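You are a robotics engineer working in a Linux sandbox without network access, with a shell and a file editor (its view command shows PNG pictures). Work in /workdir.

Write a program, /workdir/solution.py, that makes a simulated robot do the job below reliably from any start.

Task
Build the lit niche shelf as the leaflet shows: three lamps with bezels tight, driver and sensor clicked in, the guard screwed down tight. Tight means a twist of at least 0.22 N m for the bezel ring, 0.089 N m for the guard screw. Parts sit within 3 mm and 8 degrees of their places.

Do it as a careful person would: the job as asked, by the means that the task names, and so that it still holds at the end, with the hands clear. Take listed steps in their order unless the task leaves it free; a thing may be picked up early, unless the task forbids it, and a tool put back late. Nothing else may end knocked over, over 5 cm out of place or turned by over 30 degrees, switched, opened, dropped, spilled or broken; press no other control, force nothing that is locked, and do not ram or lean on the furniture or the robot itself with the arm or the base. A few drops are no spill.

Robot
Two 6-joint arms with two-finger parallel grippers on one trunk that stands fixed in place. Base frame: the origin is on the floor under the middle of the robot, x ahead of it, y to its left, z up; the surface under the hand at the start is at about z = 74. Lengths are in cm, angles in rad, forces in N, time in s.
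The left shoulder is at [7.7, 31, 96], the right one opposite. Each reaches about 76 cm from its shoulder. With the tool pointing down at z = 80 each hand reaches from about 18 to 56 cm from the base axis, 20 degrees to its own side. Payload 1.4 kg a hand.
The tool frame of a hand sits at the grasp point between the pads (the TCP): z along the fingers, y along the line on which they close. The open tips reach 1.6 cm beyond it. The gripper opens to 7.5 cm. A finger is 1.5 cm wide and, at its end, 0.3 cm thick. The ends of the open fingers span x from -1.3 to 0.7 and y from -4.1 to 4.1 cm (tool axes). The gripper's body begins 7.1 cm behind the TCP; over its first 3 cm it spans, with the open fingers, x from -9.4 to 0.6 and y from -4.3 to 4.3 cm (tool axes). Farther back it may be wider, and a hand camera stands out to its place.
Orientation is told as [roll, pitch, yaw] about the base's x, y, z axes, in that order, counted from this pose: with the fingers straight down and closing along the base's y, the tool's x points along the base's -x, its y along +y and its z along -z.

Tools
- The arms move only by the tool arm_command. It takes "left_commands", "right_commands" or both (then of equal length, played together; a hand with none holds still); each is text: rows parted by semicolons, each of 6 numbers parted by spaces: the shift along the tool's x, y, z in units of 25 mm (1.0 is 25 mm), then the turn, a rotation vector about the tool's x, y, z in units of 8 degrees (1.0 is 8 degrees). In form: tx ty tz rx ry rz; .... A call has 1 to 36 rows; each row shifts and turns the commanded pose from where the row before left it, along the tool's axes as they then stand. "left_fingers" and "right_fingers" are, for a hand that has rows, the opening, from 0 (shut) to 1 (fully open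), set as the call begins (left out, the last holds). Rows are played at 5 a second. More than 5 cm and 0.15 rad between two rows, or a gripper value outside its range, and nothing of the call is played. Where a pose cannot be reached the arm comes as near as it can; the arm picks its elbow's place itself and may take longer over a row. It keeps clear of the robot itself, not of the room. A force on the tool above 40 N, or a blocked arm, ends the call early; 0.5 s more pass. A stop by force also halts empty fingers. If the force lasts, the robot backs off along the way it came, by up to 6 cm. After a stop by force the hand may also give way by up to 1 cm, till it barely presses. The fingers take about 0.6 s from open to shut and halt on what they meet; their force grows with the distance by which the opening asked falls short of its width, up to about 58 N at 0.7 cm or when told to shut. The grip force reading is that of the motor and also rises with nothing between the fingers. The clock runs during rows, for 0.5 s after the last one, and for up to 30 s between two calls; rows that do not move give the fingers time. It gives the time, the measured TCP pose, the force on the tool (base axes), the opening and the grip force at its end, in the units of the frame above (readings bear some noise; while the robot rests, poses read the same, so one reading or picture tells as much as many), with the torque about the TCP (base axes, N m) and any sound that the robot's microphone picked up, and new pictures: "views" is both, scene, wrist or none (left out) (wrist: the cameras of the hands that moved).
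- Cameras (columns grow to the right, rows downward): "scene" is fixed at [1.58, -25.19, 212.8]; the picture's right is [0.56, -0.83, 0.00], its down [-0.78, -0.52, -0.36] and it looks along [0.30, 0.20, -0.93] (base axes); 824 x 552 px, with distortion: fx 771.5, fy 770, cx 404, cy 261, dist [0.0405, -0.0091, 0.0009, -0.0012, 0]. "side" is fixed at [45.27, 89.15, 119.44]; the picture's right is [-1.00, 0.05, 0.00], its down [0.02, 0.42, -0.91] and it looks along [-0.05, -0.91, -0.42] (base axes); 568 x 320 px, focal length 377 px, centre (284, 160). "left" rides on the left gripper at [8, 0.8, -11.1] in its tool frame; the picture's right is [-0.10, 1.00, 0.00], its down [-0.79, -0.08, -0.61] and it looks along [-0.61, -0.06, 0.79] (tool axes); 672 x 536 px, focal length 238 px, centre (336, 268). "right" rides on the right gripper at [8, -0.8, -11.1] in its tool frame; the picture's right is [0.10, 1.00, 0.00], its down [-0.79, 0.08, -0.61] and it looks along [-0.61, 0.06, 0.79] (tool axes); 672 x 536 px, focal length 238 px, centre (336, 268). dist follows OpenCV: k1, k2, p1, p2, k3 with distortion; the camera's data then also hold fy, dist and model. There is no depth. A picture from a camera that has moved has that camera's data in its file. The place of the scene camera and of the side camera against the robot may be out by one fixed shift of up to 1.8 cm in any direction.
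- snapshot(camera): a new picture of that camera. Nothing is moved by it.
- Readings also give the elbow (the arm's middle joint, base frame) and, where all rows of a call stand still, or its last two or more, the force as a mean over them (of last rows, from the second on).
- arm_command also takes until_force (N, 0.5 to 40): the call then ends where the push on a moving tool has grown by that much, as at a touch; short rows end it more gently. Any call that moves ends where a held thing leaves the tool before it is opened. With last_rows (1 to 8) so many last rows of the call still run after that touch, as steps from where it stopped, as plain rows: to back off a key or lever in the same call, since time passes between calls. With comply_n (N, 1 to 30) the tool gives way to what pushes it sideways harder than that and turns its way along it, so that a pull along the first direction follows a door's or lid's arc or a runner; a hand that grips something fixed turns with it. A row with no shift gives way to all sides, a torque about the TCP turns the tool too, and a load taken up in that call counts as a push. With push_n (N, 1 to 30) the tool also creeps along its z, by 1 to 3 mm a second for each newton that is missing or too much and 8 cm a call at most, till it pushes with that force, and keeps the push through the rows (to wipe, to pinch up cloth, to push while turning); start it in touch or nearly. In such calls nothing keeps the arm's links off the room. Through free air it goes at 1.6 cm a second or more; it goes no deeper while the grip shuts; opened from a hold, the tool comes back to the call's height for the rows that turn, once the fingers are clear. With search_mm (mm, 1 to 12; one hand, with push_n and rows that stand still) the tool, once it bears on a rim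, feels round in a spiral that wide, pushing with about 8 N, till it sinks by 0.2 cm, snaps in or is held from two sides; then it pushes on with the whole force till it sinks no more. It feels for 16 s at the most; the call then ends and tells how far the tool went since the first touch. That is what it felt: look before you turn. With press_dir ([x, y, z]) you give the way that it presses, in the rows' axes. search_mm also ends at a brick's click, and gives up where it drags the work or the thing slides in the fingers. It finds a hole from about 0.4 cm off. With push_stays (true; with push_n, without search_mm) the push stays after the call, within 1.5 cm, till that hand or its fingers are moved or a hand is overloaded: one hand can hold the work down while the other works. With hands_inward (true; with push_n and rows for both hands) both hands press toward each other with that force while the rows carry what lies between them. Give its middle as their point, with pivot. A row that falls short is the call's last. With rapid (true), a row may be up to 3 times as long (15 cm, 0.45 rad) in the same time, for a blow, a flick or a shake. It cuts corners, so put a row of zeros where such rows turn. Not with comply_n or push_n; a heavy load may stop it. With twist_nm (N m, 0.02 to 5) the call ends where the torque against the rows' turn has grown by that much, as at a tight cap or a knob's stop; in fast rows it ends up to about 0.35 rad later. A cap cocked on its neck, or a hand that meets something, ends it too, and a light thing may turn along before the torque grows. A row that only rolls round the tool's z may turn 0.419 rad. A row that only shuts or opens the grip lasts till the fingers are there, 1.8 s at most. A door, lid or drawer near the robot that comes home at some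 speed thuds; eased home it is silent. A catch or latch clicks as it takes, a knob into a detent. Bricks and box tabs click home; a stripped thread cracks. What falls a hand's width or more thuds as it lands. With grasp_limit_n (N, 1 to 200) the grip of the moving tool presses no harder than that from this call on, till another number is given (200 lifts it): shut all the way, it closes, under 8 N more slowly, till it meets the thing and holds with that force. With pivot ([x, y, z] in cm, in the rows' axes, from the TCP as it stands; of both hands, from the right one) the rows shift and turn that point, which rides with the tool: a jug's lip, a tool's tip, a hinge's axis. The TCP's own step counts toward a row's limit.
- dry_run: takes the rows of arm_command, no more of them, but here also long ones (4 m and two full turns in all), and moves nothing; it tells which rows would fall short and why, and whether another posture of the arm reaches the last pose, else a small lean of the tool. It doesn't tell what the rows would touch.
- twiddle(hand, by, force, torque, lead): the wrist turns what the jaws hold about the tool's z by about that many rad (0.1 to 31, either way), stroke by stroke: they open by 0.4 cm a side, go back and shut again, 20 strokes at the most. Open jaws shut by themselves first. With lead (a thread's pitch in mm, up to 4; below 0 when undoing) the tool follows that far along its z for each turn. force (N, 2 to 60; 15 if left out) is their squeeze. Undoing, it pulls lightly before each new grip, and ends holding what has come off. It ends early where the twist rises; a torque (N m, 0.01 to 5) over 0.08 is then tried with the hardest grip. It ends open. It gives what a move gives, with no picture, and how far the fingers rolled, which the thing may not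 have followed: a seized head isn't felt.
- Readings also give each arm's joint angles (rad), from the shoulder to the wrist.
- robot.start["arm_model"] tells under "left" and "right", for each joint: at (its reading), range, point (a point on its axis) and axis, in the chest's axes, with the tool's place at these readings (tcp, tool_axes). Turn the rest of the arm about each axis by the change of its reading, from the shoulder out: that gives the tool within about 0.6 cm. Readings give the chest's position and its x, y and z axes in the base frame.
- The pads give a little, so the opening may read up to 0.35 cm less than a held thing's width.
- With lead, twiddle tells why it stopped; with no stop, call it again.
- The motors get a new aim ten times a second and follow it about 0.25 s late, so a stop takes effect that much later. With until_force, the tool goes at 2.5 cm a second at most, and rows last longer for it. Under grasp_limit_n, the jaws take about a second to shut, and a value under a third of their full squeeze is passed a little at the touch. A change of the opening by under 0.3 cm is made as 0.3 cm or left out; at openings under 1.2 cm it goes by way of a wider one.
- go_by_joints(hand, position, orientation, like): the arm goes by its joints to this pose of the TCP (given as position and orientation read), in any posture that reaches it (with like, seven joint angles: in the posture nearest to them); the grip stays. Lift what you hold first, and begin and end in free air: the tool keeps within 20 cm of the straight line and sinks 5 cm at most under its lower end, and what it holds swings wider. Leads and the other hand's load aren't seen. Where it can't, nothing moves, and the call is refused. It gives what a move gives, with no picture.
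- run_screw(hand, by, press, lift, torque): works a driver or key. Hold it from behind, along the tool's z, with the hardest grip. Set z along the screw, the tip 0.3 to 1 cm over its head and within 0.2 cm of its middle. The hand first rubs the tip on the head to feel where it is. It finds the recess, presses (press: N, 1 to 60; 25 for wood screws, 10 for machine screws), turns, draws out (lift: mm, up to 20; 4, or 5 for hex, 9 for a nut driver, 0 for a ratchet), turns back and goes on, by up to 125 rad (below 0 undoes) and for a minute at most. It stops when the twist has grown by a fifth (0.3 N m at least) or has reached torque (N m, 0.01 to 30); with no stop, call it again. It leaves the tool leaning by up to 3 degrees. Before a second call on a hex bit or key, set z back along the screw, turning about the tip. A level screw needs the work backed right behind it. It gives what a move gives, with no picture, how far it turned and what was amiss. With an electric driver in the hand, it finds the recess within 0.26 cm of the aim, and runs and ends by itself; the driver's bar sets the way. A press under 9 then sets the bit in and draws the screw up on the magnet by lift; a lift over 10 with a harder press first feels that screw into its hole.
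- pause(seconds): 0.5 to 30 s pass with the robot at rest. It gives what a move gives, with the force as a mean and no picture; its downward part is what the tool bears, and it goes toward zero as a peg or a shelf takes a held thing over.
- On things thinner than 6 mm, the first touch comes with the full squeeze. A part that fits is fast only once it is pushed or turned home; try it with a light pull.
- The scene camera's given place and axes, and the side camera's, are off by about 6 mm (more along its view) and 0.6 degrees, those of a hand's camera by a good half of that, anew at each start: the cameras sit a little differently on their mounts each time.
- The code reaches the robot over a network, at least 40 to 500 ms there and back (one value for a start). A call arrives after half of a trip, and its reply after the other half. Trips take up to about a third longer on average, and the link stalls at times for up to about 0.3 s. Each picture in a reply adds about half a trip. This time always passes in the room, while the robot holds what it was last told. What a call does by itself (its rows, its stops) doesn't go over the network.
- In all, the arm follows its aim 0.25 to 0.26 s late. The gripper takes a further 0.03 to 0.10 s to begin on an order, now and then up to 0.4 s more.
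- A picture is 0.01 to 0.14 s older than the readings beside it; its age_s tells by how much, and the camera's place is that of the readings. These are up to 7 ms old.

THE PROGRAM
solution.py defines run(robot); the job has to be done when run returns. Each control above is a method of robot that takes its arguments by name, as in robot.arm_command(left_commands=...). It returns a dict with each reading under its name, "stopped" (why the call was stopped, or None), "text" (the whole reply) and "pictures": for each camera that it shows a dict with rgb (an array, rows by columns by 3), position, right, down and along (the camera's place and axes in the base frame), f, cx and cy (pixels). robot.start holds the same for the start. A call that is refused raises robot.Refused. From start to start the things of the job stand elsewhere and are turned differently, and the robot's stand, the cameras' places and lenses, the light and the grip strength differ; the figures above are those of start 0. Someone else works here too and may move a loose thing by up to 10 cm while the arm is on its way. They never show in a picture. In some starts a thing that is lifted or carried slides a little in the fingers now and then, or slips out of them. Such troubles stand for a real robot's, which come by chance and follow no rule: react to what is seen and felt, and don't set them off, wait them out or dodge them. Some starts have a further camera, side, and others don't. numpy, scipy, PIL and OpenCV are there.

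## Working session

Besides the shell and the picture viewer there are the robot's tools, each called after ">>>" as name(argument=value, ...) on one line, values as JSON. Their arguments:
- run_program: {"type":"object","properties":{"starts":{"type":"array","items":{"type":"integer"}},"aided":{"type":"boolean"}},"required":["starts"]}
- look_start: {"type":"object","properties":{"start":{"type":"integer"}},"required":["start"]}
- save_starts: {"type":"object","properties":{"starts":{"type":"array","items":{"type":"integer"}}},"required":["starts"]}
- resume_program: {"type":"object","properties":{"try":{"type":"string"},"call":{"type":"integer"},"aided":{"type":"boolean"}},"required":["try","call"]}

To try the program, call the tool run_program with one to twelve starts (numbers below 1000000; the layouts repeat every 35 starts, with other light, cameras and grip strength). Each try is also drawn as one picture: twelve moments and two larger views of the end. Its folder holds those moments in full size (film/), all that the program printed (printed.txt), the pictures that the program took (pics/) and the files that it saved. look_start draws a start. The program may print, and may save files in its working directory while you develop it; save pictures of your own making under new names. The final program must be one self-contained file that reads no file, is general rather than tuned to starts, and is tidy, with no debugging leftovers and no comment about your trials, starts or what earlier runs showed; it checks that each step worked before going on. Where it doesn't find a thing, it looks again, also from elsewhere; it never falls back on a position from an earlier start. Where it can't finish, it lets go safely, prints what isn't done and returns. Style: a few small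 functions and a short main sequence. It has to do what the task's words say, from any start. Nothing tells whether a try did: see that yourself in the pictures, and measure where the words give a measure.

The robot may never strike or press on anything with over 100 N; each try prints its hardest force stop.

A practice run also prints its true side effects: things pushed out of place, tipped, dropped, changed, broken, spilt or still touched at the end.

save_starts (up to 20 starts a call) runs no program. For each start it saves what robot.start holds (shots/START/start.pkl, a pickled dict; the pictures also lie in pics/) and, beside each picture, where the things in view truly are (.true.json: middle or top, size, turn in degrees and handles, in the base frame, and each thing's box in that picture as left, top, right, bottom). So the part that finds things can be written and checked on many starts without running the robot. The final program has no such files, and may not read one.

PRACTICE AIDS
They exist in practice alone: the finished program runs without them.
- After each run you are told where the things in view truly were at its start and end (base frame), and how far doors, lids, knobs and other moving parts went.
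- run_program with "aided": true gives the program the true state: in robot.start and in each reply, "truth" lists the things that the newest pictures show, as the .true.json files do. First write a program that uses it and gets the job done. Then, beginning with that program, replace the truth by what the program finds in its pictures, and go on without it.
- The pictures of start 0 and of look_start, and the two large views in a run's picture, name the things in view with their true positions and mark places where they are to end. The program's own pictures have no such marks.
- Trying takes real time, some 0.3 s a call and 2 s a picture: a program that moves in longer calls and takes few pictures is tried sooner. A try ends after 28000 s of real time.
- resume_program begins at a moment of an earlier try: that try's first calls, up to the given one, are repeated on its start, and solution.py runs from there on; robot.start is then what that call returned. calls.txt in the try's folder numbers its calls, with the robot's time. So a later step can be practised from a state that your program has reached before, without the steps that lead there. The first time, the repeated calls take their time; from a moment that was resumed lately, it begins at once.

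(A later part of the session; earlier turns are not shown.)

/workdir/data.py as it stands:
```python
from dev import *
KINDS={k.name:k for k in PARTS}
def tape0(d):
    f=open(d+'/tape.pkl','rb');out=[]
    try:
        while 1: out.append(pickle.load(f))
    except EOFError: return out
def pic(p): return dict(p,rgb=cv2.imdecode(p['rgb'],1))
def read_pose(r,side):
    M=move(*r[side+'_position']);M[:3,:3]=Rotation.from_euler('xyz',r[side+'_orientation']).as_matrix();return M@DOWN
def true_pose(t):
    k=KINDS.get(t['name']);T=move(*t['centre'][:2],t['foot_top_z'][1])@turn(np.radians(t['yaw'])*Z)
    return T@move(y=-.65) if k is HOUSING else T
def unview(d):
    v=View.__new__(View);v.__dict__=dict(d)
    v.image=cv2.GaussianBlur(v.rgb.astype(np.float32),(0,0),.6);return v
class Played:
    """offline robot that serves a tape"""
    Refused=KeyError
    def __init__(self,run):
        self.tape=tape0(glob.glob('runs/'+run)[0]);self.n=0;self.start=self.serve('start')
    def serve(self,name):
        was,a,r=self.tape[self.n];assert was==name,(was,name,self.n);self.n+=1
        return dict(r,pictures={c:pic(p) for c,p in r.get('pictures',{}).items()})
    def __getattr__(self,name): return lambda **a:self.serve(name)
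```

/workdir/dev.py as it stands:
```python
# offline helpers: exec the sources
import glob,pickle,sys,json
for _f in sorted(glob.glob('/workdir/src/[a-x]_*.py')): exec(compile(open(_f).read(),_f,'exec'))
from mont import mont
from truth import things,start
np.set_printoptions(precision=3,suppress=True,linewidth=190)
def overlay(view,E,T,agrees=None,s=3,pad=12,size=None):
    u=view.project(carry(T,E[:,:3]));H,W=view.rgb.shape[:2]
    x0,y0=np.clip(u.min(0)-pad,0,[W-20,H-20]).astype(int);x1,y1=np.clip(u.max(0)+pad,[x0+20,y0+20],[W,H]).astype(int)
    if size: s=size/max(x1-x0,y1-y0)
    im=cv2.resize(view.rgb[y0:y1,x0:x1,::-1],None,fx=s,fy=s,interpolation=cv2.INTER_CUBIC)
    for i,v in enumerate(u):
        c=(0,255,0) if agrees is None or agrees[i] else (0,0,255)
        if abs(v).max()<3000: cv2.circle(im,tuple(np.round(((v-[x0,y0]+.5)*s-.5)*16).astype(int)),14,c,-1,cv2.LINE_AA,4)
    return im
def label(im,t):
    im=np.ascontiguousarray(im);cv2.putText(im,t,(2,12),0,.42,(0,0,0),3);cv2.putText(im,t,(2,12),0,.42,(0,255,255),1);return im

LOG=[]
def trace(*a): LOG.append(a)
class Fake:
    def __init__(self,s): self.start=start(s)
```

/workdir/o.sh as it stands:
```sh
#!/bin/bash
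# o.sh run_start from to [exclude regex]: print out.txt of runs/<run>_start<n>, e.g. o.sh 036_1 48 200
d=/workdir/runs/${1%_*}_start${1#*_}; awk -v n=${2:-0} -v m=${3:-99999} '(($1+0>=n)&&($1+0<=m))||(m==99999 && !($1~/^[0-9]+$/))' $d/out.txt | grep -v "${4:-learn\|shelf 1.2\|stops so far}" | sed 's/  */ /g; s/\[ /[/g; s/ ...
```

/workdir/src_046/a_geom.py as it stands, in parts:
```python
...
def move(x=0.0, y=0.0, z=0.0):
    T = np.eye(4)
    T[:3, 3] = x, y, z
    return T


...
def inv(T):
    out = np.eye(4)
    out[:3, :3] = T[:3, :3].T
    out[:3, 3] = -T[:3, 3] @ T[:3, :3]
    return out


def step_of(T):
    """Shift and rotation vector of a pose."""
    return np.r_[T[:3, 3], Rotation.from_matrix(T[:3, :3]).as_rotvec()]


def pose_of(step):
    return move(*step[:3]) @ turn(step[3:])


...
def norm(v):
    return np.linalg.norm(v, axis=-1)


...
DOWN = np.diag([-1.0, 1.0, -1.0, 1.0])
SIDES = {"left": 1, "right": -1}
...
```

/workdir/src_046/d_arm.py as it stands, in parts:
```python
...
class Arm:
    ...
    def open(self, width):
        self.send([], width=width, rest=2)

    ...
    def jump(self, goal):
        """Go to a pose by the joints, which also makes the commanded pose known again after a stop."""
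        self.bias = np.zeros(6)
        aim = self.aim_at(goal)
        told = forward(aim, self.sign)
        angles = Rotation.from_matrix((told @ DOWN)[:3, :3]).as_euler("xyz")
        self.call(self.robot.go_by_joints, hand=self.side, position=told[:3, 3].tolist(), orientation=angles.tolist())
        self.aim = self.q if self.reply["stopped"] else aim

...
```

View /workdir/v/a.png

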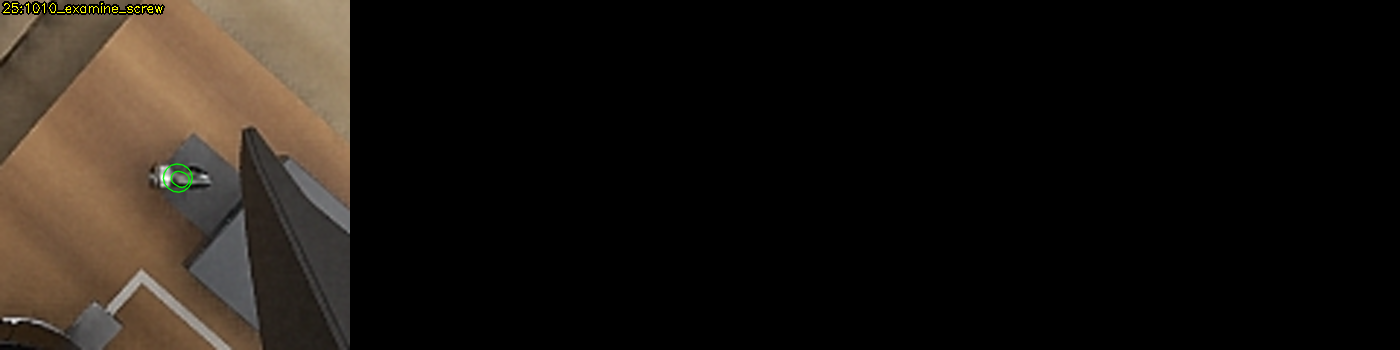

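```bash
cd /workdir && ./o.sh 046_30 1180 1310 'learn\|shelf 1\|rehearse\|settle\|scene shelf' 150 | awk '!/examine/ || $9>0.39' | head -40; ./o.sh 046_10 900 1130 'learn\|shelf 1\|rehearse\|settle\|scene shelf\|hop\|centre\| end ' 110 | head -70
```

```text
1189 examine guard screw right [52.3 -49.5 75.8] 0.41 [0.9 -0.4 -1.1] tilt 0.0
1189 shove right [54.3 -49. 77.1] [-2.6 -2. 0.] -10.3 tilt 17.0 lean 0.0
1192 shove down [-0. 0.1 2.6]
1193 shove end 0 [4. 2.7 -6.8] [7.3, -2.6, -1.5]
1201 shove right [53.4 -50.5 77.1] [-2.6 -2. 0.] -1.9 tilt 17.0 lean 0.0
1204 shove down [-0.2 -0.9 2.8]
1205 shove end 0 [2.9 2.6 -7.] [2.6, -0.5, 0.2]
1213 examine guard screw right [50.9 -52.5 74.8] 0.54 [-0.3 -0.2 -0.3] tilt 80.0
1213 plan guard screw [50.8 -53.6 74.7] tilt 80.0 right direct inf best 10.0 take 0.2 hand tilt 10.0 (array([44. , -7.9, 74.5]), np.float64(80.0))
1215 track guard screw 0.51 [-0.1 -0. 0.] tilt 80.0
1217 track guard screw 0.54 [0.1 -0.1 0.1] tilt 80.0
1221 touch [-1.2 3.8 6.2] [1.3 -4.4 -1.]
1222 touch [-0.2 0.6 0.9] [-1. -0.9 -1.1]
1223 shut 0.81 40.6
1237 examine guard screw right [44.1 -8.8 74.7] 0.52 [0.1 -0.4 -0.2] tilt 80.0
1237 plan guard screw [44.1 -8.4 74.6] tilt 80.0 right direct inf best 9.7 take 0.0 hand tilt 2.0 (array([44. , -7.9, 74.5]), np.float64(80.0))
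1239 track guard screw 0.5 [-0.2 0.1 0.1] tilt 80.0
1241 track guard screw 0.56 [0.1 -0.1 -0.] tilt 80.0
1245 touch [0.4 -1.3 2.9] [0. -0. -1.6]
1247 shut 0.81 41.5
1260 examine guard screw right [44.2 -8.8 74.7] 0.55 [-0.1 -0. 0.4] tilt 80.0
1260 plan guard screw [44.2 -7.9 75.2] tilt 80.0 left direct 5.7 best 5.7 take 2.3 hand tilt 44.0 None
1264 track guard screw 0.53 [0.2 0.1 -0.8] tilt 80.0
1266 track guard screw 0.48 [0.1 -0. 0.1] tilt 80.0
1270 touch [0.2 1.1 1.1] [0.7 -1.8 0.4]
1272 shut 0.78 45.7
1275 load 0.97 [0.4 0.2 0.3]
1277 load 0.92 [-0. -0. -0.]
1279 load 0.93 [0.7 -0.1 0.6]
1279 off seat [-0.3 -0.4 -0.3] [0.7 0.1 -0.3]
1282 load 1.0 [-0.1 -0.1 -0.1]
1284 load 0.91 [0.2 -0. 0.1]
1284 off seat [-0.4 -0.3 -0.6] [-0.1 -0.5 0.2]
1287 load 1.0 [-0. 0. -0.]
1289 load 0.92 [0.1 -0. 0.]
1289 off seat [-0.4 -0.3 -0.7] [-0. -0.2 0.3]
1292 load 0.99 [-0. 0. -0.]
1293 ! 3088.7 left ['stopped in row 15 (left hand): the held thing left the tool; the commanded pose is now the measured one']
1293 TROUBLE the left arm was stopped: stopped in row 15 (left hand): the held thing left the tool; the commanded pose is now the measured one
 906 stroke 0.0 0.78 40.0 [1.2 0. 1.2]
 914 stroke 3.0 0.78 39.9 [1. 0.1 2.3]
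 923 stroke 6.0 0.78 39.6 [1.5 -0.4 2.2]
 931 stroke 9.0 0.78 40.7 [0.2 -0.4 2.2]
 940 stroke 12.0 0.78 39.2 [-0.1 -0.7 2.4]
 948 stroke 15.0 0.78 40.1 [-0.5 -0.5 2.6]
 957 stroke 17.9 0.78 39.0 [0.8 -0.7 2.8]
 965 stroke 20.9 0.78 39.6 [-0.4 -0.4 2.5]
 981 TROUBLE the fingers do not come down round the guard screw
 996 stroke 23.9 0.78 38.3 [0.4 -0.3 1.3]
1004 stroke 26.9 0.78 40.1 [-0.2 -0.6 1.9]
1013 stroke 29.9 0.78 39.9 [0.5 -1. 2.3]
1027 stroke 32.9 0.78 39.7 [-0.1 0.4 1.1]
1042 standing 0.8454602697122482 1.050651916137042
1049 stroke 35.9 0.78 36.5 [1.2 -0.2 2.2]
1050 probe 0 37.1 0.78 0.31
1056 stroke 38.9 0.78 37.3 [1. -0.7 2.2]
1057 probe 0 36.9 0.77 0.3
1064 stroke 41.9 0.78 36.9 [1. 0.2 2.6]
1065 probe 0 37.1 0.78 0.3
1071 stroke 44.9 0.78 37.2 [0.9 0.1 2.6]
1072 ! 2393.4 left ['stopped in row 3 (left hand): the torque grew by the amount asked; the commanded pose is 
1072 probe 1 37.4 0.78 0.05
1079 stroke 47.8 0.78 38.1 [1. 0.5 2.4]
1080 ! 2414.8 left ['stopped in row 3 (left hand): the torque grew by the amount asked; the commanded pose is 
1080 probe 2 37.3 0.78 0.05
1085 ## fix-screw OK 520
1085 ===== fix-screw at 2433 10:57:31 cpu 149
1097 stroke 0.0 0.78 40.3 [-0.5 1. 1.7]
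1105 stroke 2.7 0.77 39.9 [-0.2 0.6 1.7]
1114 stroke 5.5 0.78 40.2 [0.3 0.9 1.5]
1122 stroke 8.2 0.78 38.6 [0.2 0.9 2.]
```

```bash
cd /workdir && ./o.sh 046_30 1273 1330 'settle\|scene shelf' 150 | head -42; rm -f v/a.png; python3 pv.py 046_start30 '1275,1277,1279,1282,1284,1289,1292,130,131' 5 280 45 nodots
```

```text
1275 load 0.97 [0.4 0.2 0.3]
1275 shelf 1.2 485 0.84
1275 learn left [-1.5 -1.9 2. -0.1 -0.1 0.4] [-0.1 -0.1 0.2 0. 0. 0.]
1276 rehearse [0.6 0.1 -0.7 -0.1 -0.2 -0.]
1277 load 0.92 [-0. -0. -0.]
1277 shelf 1.2 484 0.84
1277 learn left [-0.4 -0.9 -0.1 0.2 -0.1 0.] [-0.1 -0.2 0. 0.1 -0.1 0.]
1279 load 0.93 [0.7 -0.1 0.6]
1279 shelf 1.2 422 0.75
1279 learn left [0.6 1.8 1. 0.1 0.4 -0.4] [0.1 0.4 0.3 -0. 0.3 -0.1]
1279 off seat [-0.3 -0.4 -0.3] [0.7 0.1 -0.3]
1280 rehearse [-0.4 -1. 1.5 -0.3 -0.1 -0.3]
1281 rehearse [0.5 0.5 -1.3 0.1 0.1 0.2]
1282 load 1.0 [-0.1 -0.1 -0.1]
1282 shelf 1.2 406 0.72
1282 learn left [-0.1 -0. -0.1 -0. 0.3 -0.] [-0. -0. -0. -0. 0.2 -0.]
1284 load 0.91 [0.2 -0. 0.1]
1284 shelf 1.2 407 0.72
1284 learn left [-0. 0.2 0.5 -0.3 0.1 0.1] [-0. 0. 0.2 -0.1 0.1 0.]
1284 off seat [-0.4 -0.3 -0.6] [-0.1 -0.5 0.2]
1285 rehearse [-0.3 0.9 -0.4 0.2 0.1 -0.1]
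1286 rehearse [0.1 0.7 -0.6 0.1 -0.1 -0.1]
1287 load 1.0 [-0. 0. -0.]
1287 shelf 1.2 391 0.69
1287 learn left [-3.5 2.5 -3.1 -0.3 0.1 0.2] [-0.8 0.7 -1. -0.1 0.1 0.]
1289 load 0.92 [0.1 -0. 0.]
1289 shelf 1.2 414 0.74
1289 learn left [-0.2 1. -0.2 -0.2 0.1 0.1] [-0. 0.3 -0.1 -0.1 0.1 0.]
1289 off seat [-0.4 -0.3 -0.7] [-0. -0.2 0.3]
1290 rehearse [-0.8 -0.7 -1. 0.2 0. 0.4]
1291 rehearse [-0.6 -0.8 1.5 -0.4 0.2 0.]
1292 load 0.99 [-0. 0. -0.]
1292 shelf 1.2 439 0.77
1292 learn left [-2.9 2. -1.9 -0.3 0.1 0.4] [-0.7 0.6 -0.5 -0. 0.1 0.1]
1293 ! 3088.7 left ['stopped in row 15 (left hand): the held thing left the tool; the commanded pose is now the measured one']
1293 TROUBLE the left arm was stopped: stopped in row 15 (left hand): the held thing left the tool; the commanded pose is now the measured one
1304 examine guard screw right [26.9 0.6 77.7] 0.02 [-0.6 0.4 -0.5] tilt 80.0
1306 examine guard screw right [31.9 -3.6 76.4] 0.12 [-0.6 -1. 0.7] tilt 80.0
1308 examine guard screw right [31.4 -13.3 76.4] 0.12 [-1.5 -2.6 1.3] tilt 0.0
1312 examine guard screw left [71.1 13.3 73.6] 0.09 [0.7 1.9 0.7] tilt 80.0
1314 examine guard screw left [32.2 5.8 76.4] 0.2 [1. -3.2 0.7] tilt 80.0
1318 examine guard screw right [74.4 -22.5 73.6] 0.09 [-3. -2.4 0.4] tilt 80.0
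```

View /workdir/v/a.png

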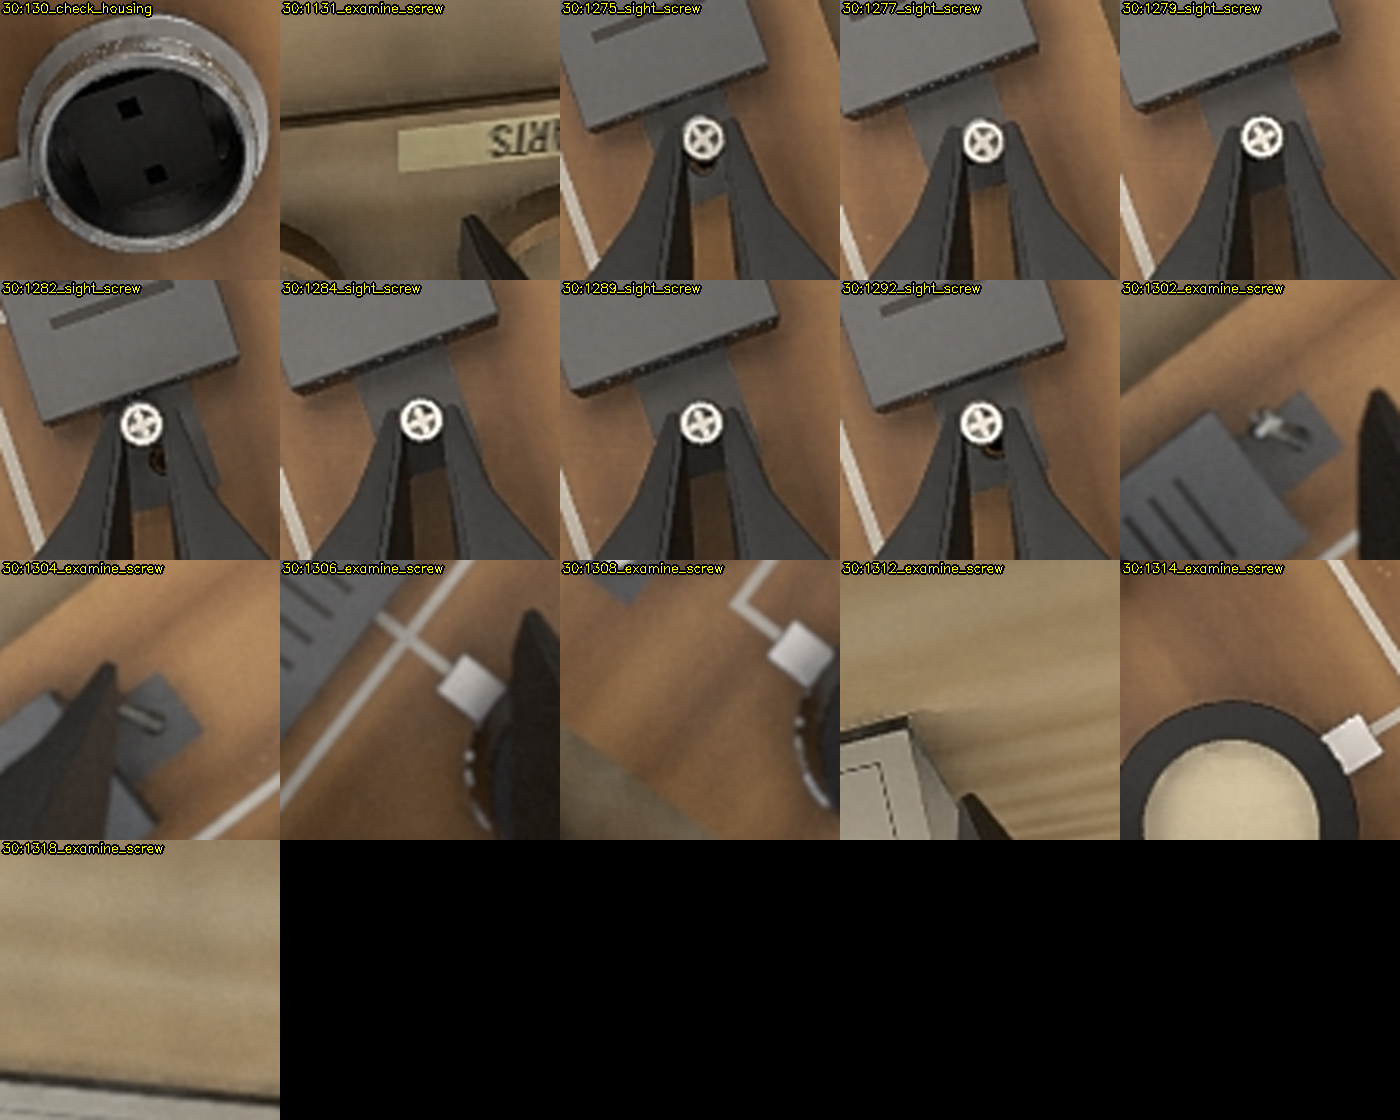

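```bash
cd /workdir && cat > t105.py <<'E'
from data import *
import sys
run=sys.argv[1]; tp=tape0('runs/'+run); n=0
for i in range(int(sys.argv[2]),min(int(sys.argv[3]),len(tp))):
    nm,a,r=tp[i]
    for side in SIDES:
        if side+'_commands' in a:
            f=a.get(side+'_fingers'); rows=a[side+'_commands'].count(';')+1
            if f is not None or r[side+'_grasp_force']>5:
                print(f"{i}:[{'-' if f is None else round(f*7.5,2)},{a.get('grasp_limit_n','')},r{rows}]{r[side+'_width']}/{r[side+'_grasp_force']:.0f}",end='\n' if f and f>0.15 else ' ')
E
python3 t105.py 046_start10 1010 1085; echo; echo; grep -h 'probe' runs/046_start10/out.txt | awk '{printf "%s:%s/%s ", $1,$4,$3}'; echo; for s in 3 12 21 26 32; do echo $s; grep -h 'probe' runs/046_start$s/out.txt | head -40 | awk '{printf "%s:%s/%s ", $1,$4,$3}'; echo; done
```

```text
1010:[0.0,12,r4]0.83/12 1011:[0.0,45,r2]0.83/12 1012:[0.0,48,r2]0.83/13 1013:[0.0,42,r2]0.78/40 1014:[-,,r24]0.78/40 1015:[1.35,,r2]1.39/0
1020:[1.35,,r1]1.39/0
1024:[0.0,12,r4]0.83/10 1025:[0.0,45,r2]0.83/10 1026:[0.0,48,r2]0.83/11 1027:[0.0,42,r2]0.78/40 1028:[-,,r24]0.78/39 1029:[1.35,,r2]1.39/0
1034:[0.0,12,r16]0.0/12 1035:[-,,r1]0.0/12 1036:[-,,r1]0.0/12 1037:[-,,r11]0.0/13 1038:[-,,r18]0.0/12 1039:[-,,r7]0.0/12 1040:[-,,r11]0.0/12 1041:[-,,r11]0.0/12 1042:[-,,r15]0.0/13 1043:[-,,r2]0.0/12 1044:[1.35,,r17]1.4/0
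1048:[0.55,200,r3]0.78/37 1049:[0.0,,r3]0.78/36 1050:[-,,r8]0.78/37 1051:[-,,r21]0.78/37 1052:[1.35,,r2]1.39/0
1055:[0.55,200,r3]0.78/37 1056:[0.0,,r3]0.78/37 1057:[-,,r8]0.77/37 1058:[-,,r21]0.78/38 1059:[1.35,,r2]1.39/0
1063:[0.55,200,r3]0.78/37 1064:[0.0,,r3]0.78/37 1065:[-,,r8]0.78/37 1066:[-,,r21]0.78/37 1067:[1.35,,r2]1.39/0
1070:[0.55,200,r3]0.78/37 1071:[0.0,,r3]0.78/37 1072:[-,,r8]0.78/37 1073:[-,,r23]0.78/37 1074:[1.35,,r2]1.39/0
1078:[0.55,200,r3]0.78/38 1079:[0.0,,r3]0.78/38 1080:[-,,r8]0.78/37 1081:[-,,r23]0.78/38 1082:[1.35,,r2]1.39/0


1050:37.1/0 1057:36.9/0 1065:37.1/0 1072:37.4/1 1080:37.3/2 1228:36.7/0 1236:35.1/0 1243:37.3/0 1251:36.8/0 1258:37.9/0 1272:37.3/0 1279:39.2/0 1318:36.1/0 1329:36.8/0 1337:37.2/0 1348:39.5/0 1356:38.2/0 1363:38.8/0 1374:39.0/0 1397:36.8/0 1408:39.4/0 1415:38.8/0 1423:38.9/0 1436:38.8/0 1444:39.2/0 1460:39.0/0 1484:35.6/0 1491:39.0/0 1505:39.0/0 1521:39.3/0 1535:38.9/0 1548:39.0/0 1562:37.3/0 1607:37.9/0 1618:37.6/0 1626:36.9/0 1637:37.7/0 1645:36.6/0 1656:36.4/0 1664:36.9/0 1691:36.4/0 1699:49.7/0 1706:37.3/0 1714:37.2/0 1721:36.1/0 1735:36.0/0 1742:39.0/0 1778:35.4/0 1824:37.3/0 1831:37.0/0 1839:37.2/0 1846:37.0/0 1854:50.0/0 1861:49.9/0 1869:38.3/0 1890:37.0/0 1898:50.2/0 1905:50.2/0 1919:50.3/0 1926:37.9/0 1937:39.7/0 1944:39.2/0 1968:36.3/0 1975:49.9/0 1983:37.0/0 1990:49.4/0 2007:38.9/0 2020:40.5/0 2037:39.6/0 2064:37.9/0 2072:36.9/0 2079:37.1/0 2087:38.0/0 2098:37.0/0 2106:37.3/0 2122:39.1/0 2158:35.5/0 2168:37.5/0 2176:37.6/0 2183:50.2/0 2191:49.8/0 2198:39.7/0 2206:39.8/0 2238:38.5/0 2246:39.4/0 2253:49.9/0 2261:37.7/0 2274:37.4/0 2282:39.8/0 2295:40.0/0 2319:38.0/0 2335:39.8/0 2384:36.9/0 2391:37.5/0 2399:38.7/0 2406:36.6/0 2414:39.4/0 2421:50.4/0 2429:50.1/0 2456:37.3/0 2464:37.6/0 2471:36.9/0 2479:50.0/0 2486:39.9/0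 2494:39.8/0 2501:38.3/0 
3
1290:38.4/0 1298:16.9/0 1305:42.7/1 1313:17.7/1 1320:38.3/1 1328:39.2/1 1335:54.4/2 1464:39.4/0 1472:40.5/0 1479:40.4/0 1490:19.3/0 1497:39.9/0 1505:54.5/1 1518:41.1/2 
12
1263:42.6/0 1270:43.2/0 1278:43.1/0 1285:43.7/0 1293:42.8/0 1300:43.5/0 1308:20.6/0 1331:41.5/1 1339:58.9/2 1517:42.5/0 1530:59.4/0 1544:43.5/0 1555:39.8/0 1566:45.1/0 1573:45.5/0 1581:44.3/1 1602:43.9/1 1610:43.7/2 
21
1482:42.8/0 1489:44.9/1 1503:45.2/1 1510:45.1/1 1518:59.7/2 1744:44.7/0 1751:44.6/0 1765:45.4/0 1772:59.7/1 1786:19.6/1 1793:45.0/1 1801:45.9/2 
26
1283:36.1/0 1291:37.2/0 1298:36.8/0 1306:36.7/0 1313:37.3/0 1321:49.6/0 1328:38.0/0 1352:36.8/0 1359:37.4/0 1367:37.7/0 1374:37.9/0 1382:38.6/0 1389:39.9/0 1397:37.7/0 1422:36.9/0 1430:37.5/0 1437:36.9/0 1445:37.4/0 1452:35.1/0 1460:38.9/0 1467:40.0/0 1491:37.5/0 1498:37.4/0 1506:38.2/0 1513:37.5/0 1521:36.0/0 1528:38.9/0 1541:40.1/0 1580:36.9/0 1587:38.4/0 1595:37.4/0 1602:39.4/0 1610:40.1/0 1617:40.3/0 1625:39.6/1 1652:39.0/1 1660:38.3/1 1667:38.7/1 1675:40.1/1 1682:40.3/1 
32
1073:43.3/0 1081:43.9/0 1088:46.1/0 1102:46.2/0 1109:45.8/0 1123:46.4/0 1130:16.2/0 1160:44.3/0 1173:47.2/0 1187:17.1/0 1200:44.3/0 1211:43.9/0 1218:18.2/0 1226:42.3/0 1247:45.3/0 1255:45.9/1 1262:44.6/1 1270:45.1/1 1277:45.8/2 1406:44.1/0 1414:59.6/0 1421:45.2/0 1429:45.1/0 1436:46.2/1 1450:45.6/1 1457:45.3/1 1480:43.8/1 1487:45.7/1 1495:45.6/1 1502:45.8/2 
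```

```bash
cd /workdir && cat t89.py | head -30; grep -h 'standing\|fix-screw\|TROUBLE' runs/046_start10/out.txt | cut -c1-90 | sed 's/  */ /g' | awk '{printf "%s | ", $0} END{print ""}' | sed 's/TROUBLE the fingers do not come down round the guard screw/NODOWN/g' | cut -c1-1800; ./o.sh 046_10 1085 1260 'learn\|shelf 1\|rehearse\|settle\|scene shelf\|hop' 110 | grep -v 'probe\|stroke' | head -40
```

```text
import sys,re,glob
for d in sorted(glob.glob('runs/%s_start*'%sys.argv[1])):
    L=open(d+'/out.txt').read().split('\n'); on=False; out=[]; cur=None
    for l in L:
        if '===== ' in l:
            on='fix-screw' in l
            if on: out.append([])
        if not on: continue
        m=re.search(r'stroke ([\d.]+) ([\d.]+) ([\d.]+)',l)
        if m: cur=m.groups()
        m=re.search(r'end ([\d.]+) ([\d.]+) ([\d.]+) \[(.*?)\] twists \[(.*)\]',l)
        if m: out[-1].append('%d:%s(%d,%.2f,z%s)'%(float(cur[0]),m.group(5).strip(),float(m.group(3)),float(m.group(2)),m.group(4).split()[2]))
    for o in out: print(d[-7:], ' '.join(o))
 895 ===== fix-screw at 1913 10:34:05 cpu 141 |  981 NODOWN | 1042 standing 0.8454602697122482 1.050651916137042 | 1085 ## fix-screw OK 520 | 1085 ===== fix-screw at 2433 10:57:31 cpu 149 | 1220 standing 0.6984182684797702 0.5065852309253671 | 1304 standing 0.5089041878352418 0.4152698921825504 | 1389 standing -0.00972563185783315 0.36793141001552954 | 1476 standing 0.07193872288979719 0.40360370053605266 | 1575 TROUBLE the guard screw does not get tight | 1599 standing -0.010451479368640548 0.35242755310335383 | 1683 standing -0.32344307605939093 0.057908151543131225 | 1764 standing 0.05549294430267082 0.14787622744819373 | 1794 NODOWN | 1816 standing -0.13066409954120672 -0.16931793916612037 | 1882 standing -0.004553832711167161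 0.25494629276039404 | 1960 standing 0.02366680772553309 0.1380961828584759 | 2056 standing 0.34473831182864956 0.5052829562271199 | 2127 TROUBLE the guard screw does not get tight | 2150 standing 0.30251100872703773 0.30461867395061404 | 2230 standing -0.21957029312162035 0.02978912091151642 | 2311 standing 0.1440756495946971 0.24896283583217382 | 2352 NODOWN | 2376 standing 0.1955087951185419 0.4568855760963686 | 2448 standing 0.09821544573370034 0.2263616341025454 | 2516 NODOWN |  standing = standing_out(wrench) |  File "solution.py", line 2112, in standing_out | 
1085 ## fix-screw OK 520
1085 ===== fix-screw at 2433 10:57:31 cpu 149
1089 centre right 22 [293.1 87.2 785.2] 89.1
1098 end 2.7 0.78 40.2 [-1.6 1.2 0.8] twists [19]
1106 end 2.7 0.78 40.2 [-2.2 0.7 0.5] twists [14]
1108 centre right 22 [291.6 86.9 785.1] 89.1
1115 end 2.7 0.78 39.8 [-0.8 1.3 1.2] twists [5]
1123 end 2.7 0.78 38.8 [-2. 1.4 0.6] twists [19]
1125 centre right 22 [290.8 87.1 785.1] 89.2
1132 end 2.7 0.78 40.2 [1.4 0.6 1.1] twists [10]
1140 end 2.7 0.78 40.1 [0.8 1.1 1.2] twists [14]
1142 centre right 22 [290.7 86.9 785.1] 89.3
1149 end 2.7 0.78 39.6 [0.1 0.8 0.8] twists [16]
1154 centre right 22 [291.1 86.4 785.3] 89.3
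1163 end 2.7 0.78 39.5 [-0.4 0.6 0.8] twists [18]
1165 centre right 22 [291.2 86.4 785.1] 89.3
1172 end 2.7 0.78 39.7 [-1. 0.8 1.3] twists [17]
1180 end 2.7 0.78 40.6 [-1. 0.4 0.9] twists [14]
1182 centre right 22 [291.3 85.8 785.1] 89.2
1189 end 2.7 0.78 40.4 [-2. 1. 1.2] twists [20]
1197 end 2.7 0.78 40.5 [-2. 1.1 1.1] twists [18]
1199 centre right 22 [290.5 85.8 785.2] 89.4
1206 end 2.7 0.78 40.6 [-1. 0.8 0.9] twists [12]
1220 standing 0.6984182684797702 0.5065852309253671
1229 end 2.7 0.78 37.0 [-1.3 0.9 0.8] twists [18]
1231 centre right 22 [290.4 85.7 785.3] 89.4
1237 end 2.7 0.76 34.9 [-5. 0.4 1.1] twists [23]
1244 end 2.7 0.77 36.7 [-5.4 0.6 0.5] twists [32]
1246 centre right 22 [290.4 84.9 785.1] 89.5
1252 end 2.7 0.76 37.3 [-4.2 0.9 1.9] twists [31]
1259 end 2.7 0.78 37.9 [-5.5 0.3 1.] twists [36]
```

```bash
cd /workdir && cat > t106.py <<'E'
# module against its housing, per call
from data import *
import sys
for spec in sys.argv[1:]:
    run,rng=spec.split(':'); lo,hi=map(int,rng.split('-')); tp=tape0('runs/046_start'+run); print(spec)
    L=[l for l in open(f'runs/046_start{run}/out.txt') if 'off seat' in l]
    for i in range(lo,hi+1):
        n,a,r=tp[i]; side=[s for s in SIDES if s+'_commands' in a]
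        if not side: continue
        side=side[0]; P=read_pose(r,side)[:3,3]
        def near(name):
            ts=[t for t in r.get('truth') or [] if t['name']==name]; return min(ts,key=lambda t:norm(np.array(t['centre'])[:2]-P[:2])) if ts else None
        m,h=near('light module'),near('lamp housing')
        if not m or not h: continue
        y=np.radians(h['yaw']); c=np.array(h['centre'])-0.65*np.array([-np.sin(y),np.cos(y),0])
        print(' ',i,'r%d'%(a[side+'_commands'].count(';')+1),(10*(np.array(m['centre'])-c)).round(0),'tilt',m['tilt'],'yaw',(m['yaw']-h['yaw']+90)%180-90,'| h',c.round(1),h['tilt'],'F',r[side+'_contact_force'],r[side+'_width'],[' '.join(l.split()[3:]) for l in L if int(l.split()[0])==i])
E
python3 t106.py 12:272-281 25:138-146 23:163-175 12:222-230 | cut -c1-190
```

```text
12:272-281
  272 r1 [-2.  0. 43.] tilt 1 yaw 2.0 | h [42.6 19.8 76.7] 0 F [0.2, 0.5, 0.8] 4.05 []
  273 r11 [-5.  1. 31.] tilt 1 yaw -1.0 | h [42.6 19.8 76.7] 0 F [-3.3, 1.2, 0.7] 4.05 []
  274 r11 [-3.  0. 31.] tilt 1 yaw 0.0 | h [42.6 19.8 76.7] 0 F [-3.1, 1.3, 0.5] 4.05 []
  275 r11 [-3.  0. 32.] tilt 1 yaw 0.0 | h [42.6 19.8 76.7] 0 F [-0.2, 0.4, 0.3] 4.05 []
  276 r1 [-3.  0. 32.] tilt 1 yaw 0.0 | h [42.6 19.8 76.7] 0 F [0.2, 0.0, 1.3] 4.05 []
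  277 r18 [-0. -1. 12.] tilt 0 yaw 0.0 | h [42.6 19.8 76.7] 0 F [-0.8, 0.0, 2.0] 4.05 ['[ 2.9 -0.5 -0. ] [-0.6 -0.1 0.1]']
  278 r1 [-0. -1. 12.] tilt 0 yaw 0.0 | h [42.6 19.8 76.7] 0 F [-0.4, -0.1, 1.5] 4.05 ['[ 3.1 -0.3 0.5] [-0.6 0.1 -0.2]']
  279 r2 [ 3. -3. 19.] tilt 2 yaw 0.0 | h [43.1 20.  76.7] 0 F [0.1, 0.1, 1.4] 4.05 []
  280 r2 [-0.  0. 16.] tilt 20 yaw 2.0 | h [43.  20.  76.7] 0 F [-0.4, 0.5, 0.6] 5.74 []
  281 r4 [-0.  0. 16.] tilt 20 yaw 2.0 | h [43.  20.  76.7] 0 F [0.1, 1.7, -1.8] 5.74 []
25:138-146
  138 r11 [-1.  1. 30.] tilt 1 yaw 0.0 | h [29.4  9.9 76.7] 0 F [-1.6, -0.7, 0.3] 4.05 []
  139 r11 [ 1.  0. 30.] tilt 1 yaw 0.0 | h [29.4  9.9 76.7] 0 F [0.8, -0.5, 0.2] 4.05 []
  140 r1 [ 1.  0. 30.] tilt 1 yaw 0.0 | h [29.4  9.9 76.7] 0 F [-0.6, 0.3, 0.3] 4.05 []
  141 r18 [-1.  0. 12.] tilt 1 yaw 1.0 | h [29.4 10.  76.7] 0 F [-2.3, 1.7, 7.2] 4.04 ['[-1.1 -1.2 3.7] [ 0.4 0.1 -0.1]']
  142 r26 [ 0. -1. 12.] tilt 0 yaw -1.0 | h [29.4  9.9 76.7] 0 F [1.2, 1.1, 5.7] 4.05 []
  143 r1 [ 0. -1. 12.] tilt 0 yaw -1.0 | h [29.4  9.9 76.7] 0 F [0.3, 0.4, 5.4] 4.05 ['[-0. -2.1 1.7] [-0.1 0.9 -0.7]']
  144 r2 [-2. -2. 23.] tilt 6 yaw 1.0 | h [29.4 10.5 76.7] 0 F [2.2, -1.8, -1.5] 4.07 []
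  145 r2 [ 0.  0. 16.] tilt 16 yaw 3.0 | h [29.4 10.5 76.7] 0 F [0.7, 0.8, -0.7] 5.77 []
  146 r4 [ 0.  0. 16.] tilt 16 yaw 3.0 | h [29.4 10.5 76.7] 0 F [-1.2, 0.8, -2.5] 5.77 []
23:163-175
  163 r1 [-2. -1. 32.] tilt 1 yaw -1.0 | h [36.2 -9.2 76.7] 0 F [0.8, -0.3, 0.1] 4.07 []
  164 r18 [-2. -1. 19.] tilt 1 yaw 0.0 | h [36.2 -9.2 76.7] 0 F [1.6, -1.2, 2.6] 4.07 ['[-0. 0. 5.1] [0.1 0.1 0. ]']
  165 r26 [-2. -3. 19.] tilt 1 yaw -1.0 | h [36.2 -9.2 76.7] 0 F [6.4, -6.5, 1.3] 4.07 []
  166 r1 [-2. -3. 19.] tilt 1 yaw -1.0 | h [36.2 -9.2 76.7] 0 F [1.0, -2.0, 3.1] 4.07 ['[-0.2 -2. 6.2] [ 0.6 -0.5 -0.1]']
  167 r12 [-1. -2. 34.] tilt 1 yaw -1.0 | h [36.2 -9.2 76.7] 0 F [0.4, 0.4, -0.3] 4.07 []
  168 r11 [-0.  1. 32.] tilt 1 yaw 0.0 | h [36.2 -9.2 76.7] 0 F [-0.4, 2.5, 0.1] 4.07 []
  169 r11 [-1. -0. 31.] tilt 1 yaw 0.0 | h [36.2 -9.2 76.7] 0 F [2.6, -3.0, 0.2] 4.07 []
  170 r1 [-1. -0. 31.] tilt 1 yaw 0.0 | h [36.2 -9.2 76.7] 0 F [0.7, -0.4, 0.9] 4.07 []
  171 r18 [ 1.  0. 15.] tilt 1 yaw 1.0 | h [36.2 -9.3 76.7] 0 F [1.4, -0.2, 0.6] 4.07 ['[1.2 0.5 2.4] [ 0.2 -0.2 0.4]']
  172 r26 [ 1. -1. 12.] tilt 3 yaw 1.0 | h [36.2 -9.3 76.7] 0 F [2.6, -2.0, 0.9] 4.1 []
  173 r1 [ 1. -1. 12.] tilt 3 yaw 1.0 | h [36.2 -9.3 76.7] 0 F [1.9, -1.7, 1.2] 4.1 ['[ 0.7 -1.6 1.6] [ 0.5 0.2 -2.1]']
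  174 r2 [ 1. -1. 12.] tilt 3 yaw 0.0 | h [36.1 -9.3 76.7] 0 F [0.7, 0.4, 1.1] 4.1 []
  175 r2 [128. -83.  -2.] tilt 90 yaw 69.0 | h [ 37.2 -12.2  77.2] 8 F [5.9, -5.6, 0.0] 5.78 []
12:222-230
  222 r11 [-1.  1. 33.] tilt 5 yaw 0.0 | h [42.4  0.6 76.7] 0 F [-1.5, 1.0, -0.8] 4.09 []
  223 r11 [-1.  1. 32.] tilt 4 yaw 0.0 | h [42.4  0.6 76.7] 0 F [-1.5, 0.2, 0.3] 4.09 []
  224 r1 [-1.  1. 32.] tilt 4 yaw 0.0 | h [42.4  0.6 76.7] 0 F [-1.2, 0.9, 0.2] 4.09 []
  225 r18 [-1. -1. 16.] tilt 4 yaw 0.0 | h [42.4  0.6 76.7] 0 F [1.2, -0.9, 2.0] 4.09 ['[ 1.9 -0.8 3.8] [-0.3 0.3 -0.1]']
  226 r26 [ 1. -1. 12.] tilt 4 yaw 1.0 | h [42.4  0.6 76.7] 0 F [2.5, -1.6, 1.5] 4.06 []
  227 r1 [ 1. -1. 12.] tilt 4 yaw 1.0 | h [42.4  0.6 76.7] 0 F [2.1, -1.9, 1.7] 4.06 ['[ 2.8 -1. -0.3] [-0.5 -0. -0.5]']
  228 r2 [ 1. -1. 12.] tilt 4 yaw 1.0 | h [42.4  0.6 76.7] 0 F [-2.2, 0.8, 1.3] 4.06 []
  229 r2 [-0. -1. 10.] tilt 0 yaw 0.0 | h [42.4  0.6 76.7] 0 F [-2.9, 1.3, -0.2] 5.78 []
  230 r4 [-0. -1. 10.] tilt 0 yaw 0.0 | h [42.4  0.6 76.7] 0 F [-0.3, 0.4, -1.7] 5.78 []
```

```bash
cd /workdir && cat > t107.py <<'E'
# commanded against read pose, per call (commanded pose tracked from the rows)
from data import *
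import sys
for spec in sys.argv[1:]:
    run,side,rng=spec.split(':'); lo,hi=map(int,rng.split('-')); tp=tape0('runs/'+run.replace('_','_start')); print(spec)
    C=read_pose(tp[0][2],side)
    for i in range(1,hi+1):
        n,a,r=tp[i]
        if n=='go_by_joints' and a['hand']==side:
            C=move(*a['position']); C[:3,:3]=Rotation.from_euler('xyz',a['orientation']).as_matrix(); C=C@DOWN
        if side+'_commands' in a:
            for row in a[side+'_commands'].split(';'): C=C@pose_of(np.array(row.split(),float)*np.repeat([2.5,np.radians(8)],3))
            if r['stopped']: C=read_pose(r,side)
            if i>=lo:
                T=read_pose(r,side); print(' ',i,'r%d'%(a[side+'_commands'].count(';')+1),'read',T[:3,3].round(2),'cmd-read',(10*(C-T)[:3,3]).round(1),'rot',(57*T[:3,:3]@step_of(inv(T)@C)[3:]).round(1),'F',r[side+'_contact_force'],r[side+'_width'])
E
python3 t107.py 046_12:left:272-281 046_25:left:139-146 046_23:left:170-176 046_12:left:224-230 | cut -c1-150
```

```text
046_12:left:272-281
  272 r1 read [42.28 19.14 83.36] cmd-read [ 0.4 -0.8 -1.4] rot [ 0.  -0.1  0.1] F [0.2, 0.5, 0.8] 4.05
  273 r11 read [42.04 19.17 82.13] cmd-read [ 0.9 -0.8 -0.7] rot [-0.1 -0.1  0.2] F [-3.3, 1.2, 0.7] 4.05
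  274 r11 read [42.24 19.23 82.1 ] cmd-read [ 0.2 -1.6 -0.1] rot [ 0.2  0.  -0.1] F [-3.1, 1.3, 0.5] 4.05
  275 r11 read [42.22 19.13 82.28] cmd-read [ 0.2 -1.  -1.6] rot [0.1 0.2 0.1] F [-0.2, 0.4, 0.3] 4.05
  276 r1 read [42.21 19.13 82.27] cmd-read [ 0.3 -1.  -1.5] rot [0.1 0.2 0.1] F [0.2, 0.0, 1.3] 4.05
  277 r18 read [42.46 18.98 80.18] cmd-read [-2.3  0.1 -3.4] rot [0.  0.7 0. ] F [-0.8, 0.0, 2.0] 4.05
  278 r1 read [42.47 18.98 80.18] cmd-read [-2.4  0.1 -3.4] rot [0.  0.7 0. ] F [-0.4, -0.1, 1.5] 4.05
  279 r2 read [43.17 18.91 80.91] cmd-read [-6.4  0.3 -8.2] rot [ 0.2  1.7 -0.3] F [0.1, 0.1, 1.4] 4.05
  280 r2 read [42.79 19.05 80.41] cmd-read [-2.6 -1.1 -3.2] rot [-0.2  0.5 -0.3] F [-0.4, 0.5, 0.6] 5.74
  281 r4 read [42.73 19.16 83.35] cmd-read [ 1.4 -1.7  2.4] rot [-0.1 -0.3 -0. ] F [0.1, 1.7, -1.8] 5.74
046_25:left:139-146
  139 r11 read [29.54  9.85 81.45] cmd-read [-2.2  0.8 -2.1] rot [ 0.3  0.2 -0. ] F [0.8, -0.5, 0.2] 4.05
  140 r1 read [29.54  9.85 81.45] cmd-read [-2.2  0.8 -2.1] rot [ 0.3  0.2 -0. ] F [-0.6, 0.3, 0.3] 4.05
  141 r18 read [29.43  9.91 79.64] cmd-read [-0.9  0.9 -7.7] rot [ 0.4 -0.3  0.1] F [-2.3, 1.7, 7.2] 4.04
  142 r26 read [29.43  9.75 79.62] cmd-read [-0.9  2.5 -7.5] rot [ 0.9 -0.4  0.6] F [1.2, 1.1, 5.7] 4.05
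  143 r1 read [29.43  9.75 79.62] cmd-read [-0.9  2.5 -7.5] rot [ 0.9 -0.4  0.6] F [0.3, 0.4, 5.4] 4.05
  144 r2 read [29.44 10.45 81.11] cmd-read [ -2.   -7.2 -16.3] rot [-0.9 -0.8 -0.4] F [2.2, -1.8, -1.5] 4.07
  145 r2 read [29.4  10.41 81.09] cmd-read [ -1.6  -6.8 -16.1] rot [-0.9 -0.8 -0.4] F [0.7, 0.8, -0.7] 5.77
  146 r4 read [29.52 10.91 85.77] cmd-read [ -2.1  -4.7 -15.7] rot [-0.5 -0.8 -0.1] F [-1.2, 0.8, -2.5] 5.77
046_23:left:170-176
  170 r1 read [ 36.01 -10.15  81.86] cmd-read [ 0.3 -1.9 -1. ] rot [ 0.  -0.1  0.1] F [0.7, -0.4, 0.9] 4.07
  171 r18 read [ 36.05 -10.3   80.19] cmd-read [-0.5 -1.4 -6.6] rot [ 0.4  0.2 -0.2] F [1.4, -0.2, 0.6] 4.07
  172 r26 read [ 36.11 -10.43  80.07] cmd-read [-1.1 -0.1 -5.4] rot [0.3 0.3 0.2] F [2.6, -2.0, 0.9] 4.1
  173 r1 read [ 36.11 -10.43  80.07] cmd-read [-1.1 -0.1 -5.4] rot [0.3 0.3 0.2] F [1.9, -1.7, 1.2] 4.1
  174 r2 read [ 36.13 -10.38  80.07] cmd-read [ 0.7 -1.2 -1.8] rot [0.2 0.1 0.2] F [0.7, 0.4, 1.1] 4.1
  175 r2 read [ 36.45 -10.42  79.5 ] cmd-read [-2.5 -0.8  3.9] rot [ 0.4 -0.4 -0.4] F [5.9, -5.6, 0.0] 5.78
  176 r4 read [ 36.28 -10.37  82.33] cmd-read [ 1.3 -1.9  2.4] rot [-0.  -0.3 -0.1] F [2.7, -3.8, 0.2] 5.78
046_12:left:224-230
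  224 r1 read [42.52 -0.4  81.84] cmd-read [-1.   0.1 -1.3] rot [0.  0.3 0. ] F [-1.2, 0.9, 0.2] 4.09
  225 r18 read [42.59 -0.56 80.21] cmd-read [-2.5  0.8 -7.7] rot [0.4 0.4 0.2] F [1.2, -0.9, 2.0] 4.09
  226 r26 read [42.68 -0.62 79.87] cmd-read [-3.4  1.4 -4.3] rot [0.2 0.8 0.3] F [2.5, -1.6, 1.5] 4.06
  227 r1 read [42.67 -0.62 79.86] cmd-read [-3.3  1.4 -4.2] rot [0.2 0.7 0.3] F [2.1, -1.9, 1.7] 4.06
  228 r2 read [42.75 -0.55 79.86] cmd-read [-0.9  0.  -1.3] rot [-0.   0.1  0.2] F [-2.2, 0.8, 1.3] 4.06
  229 r2 read [42.77 -0.57 79.9 ] cmd-read [-1.1  0.2 -1.7] rot [-0.   0.2  0.2] F [-2.9, 1.3, -0.2] 5.78
  230 r4 read [42.75 -0.42 82.59] cmd-read [-0.1 -0.9  4.3] rot [-0.3 -0.3  0.1] F [-0.3, 0.4, -1.7] 5.78
```

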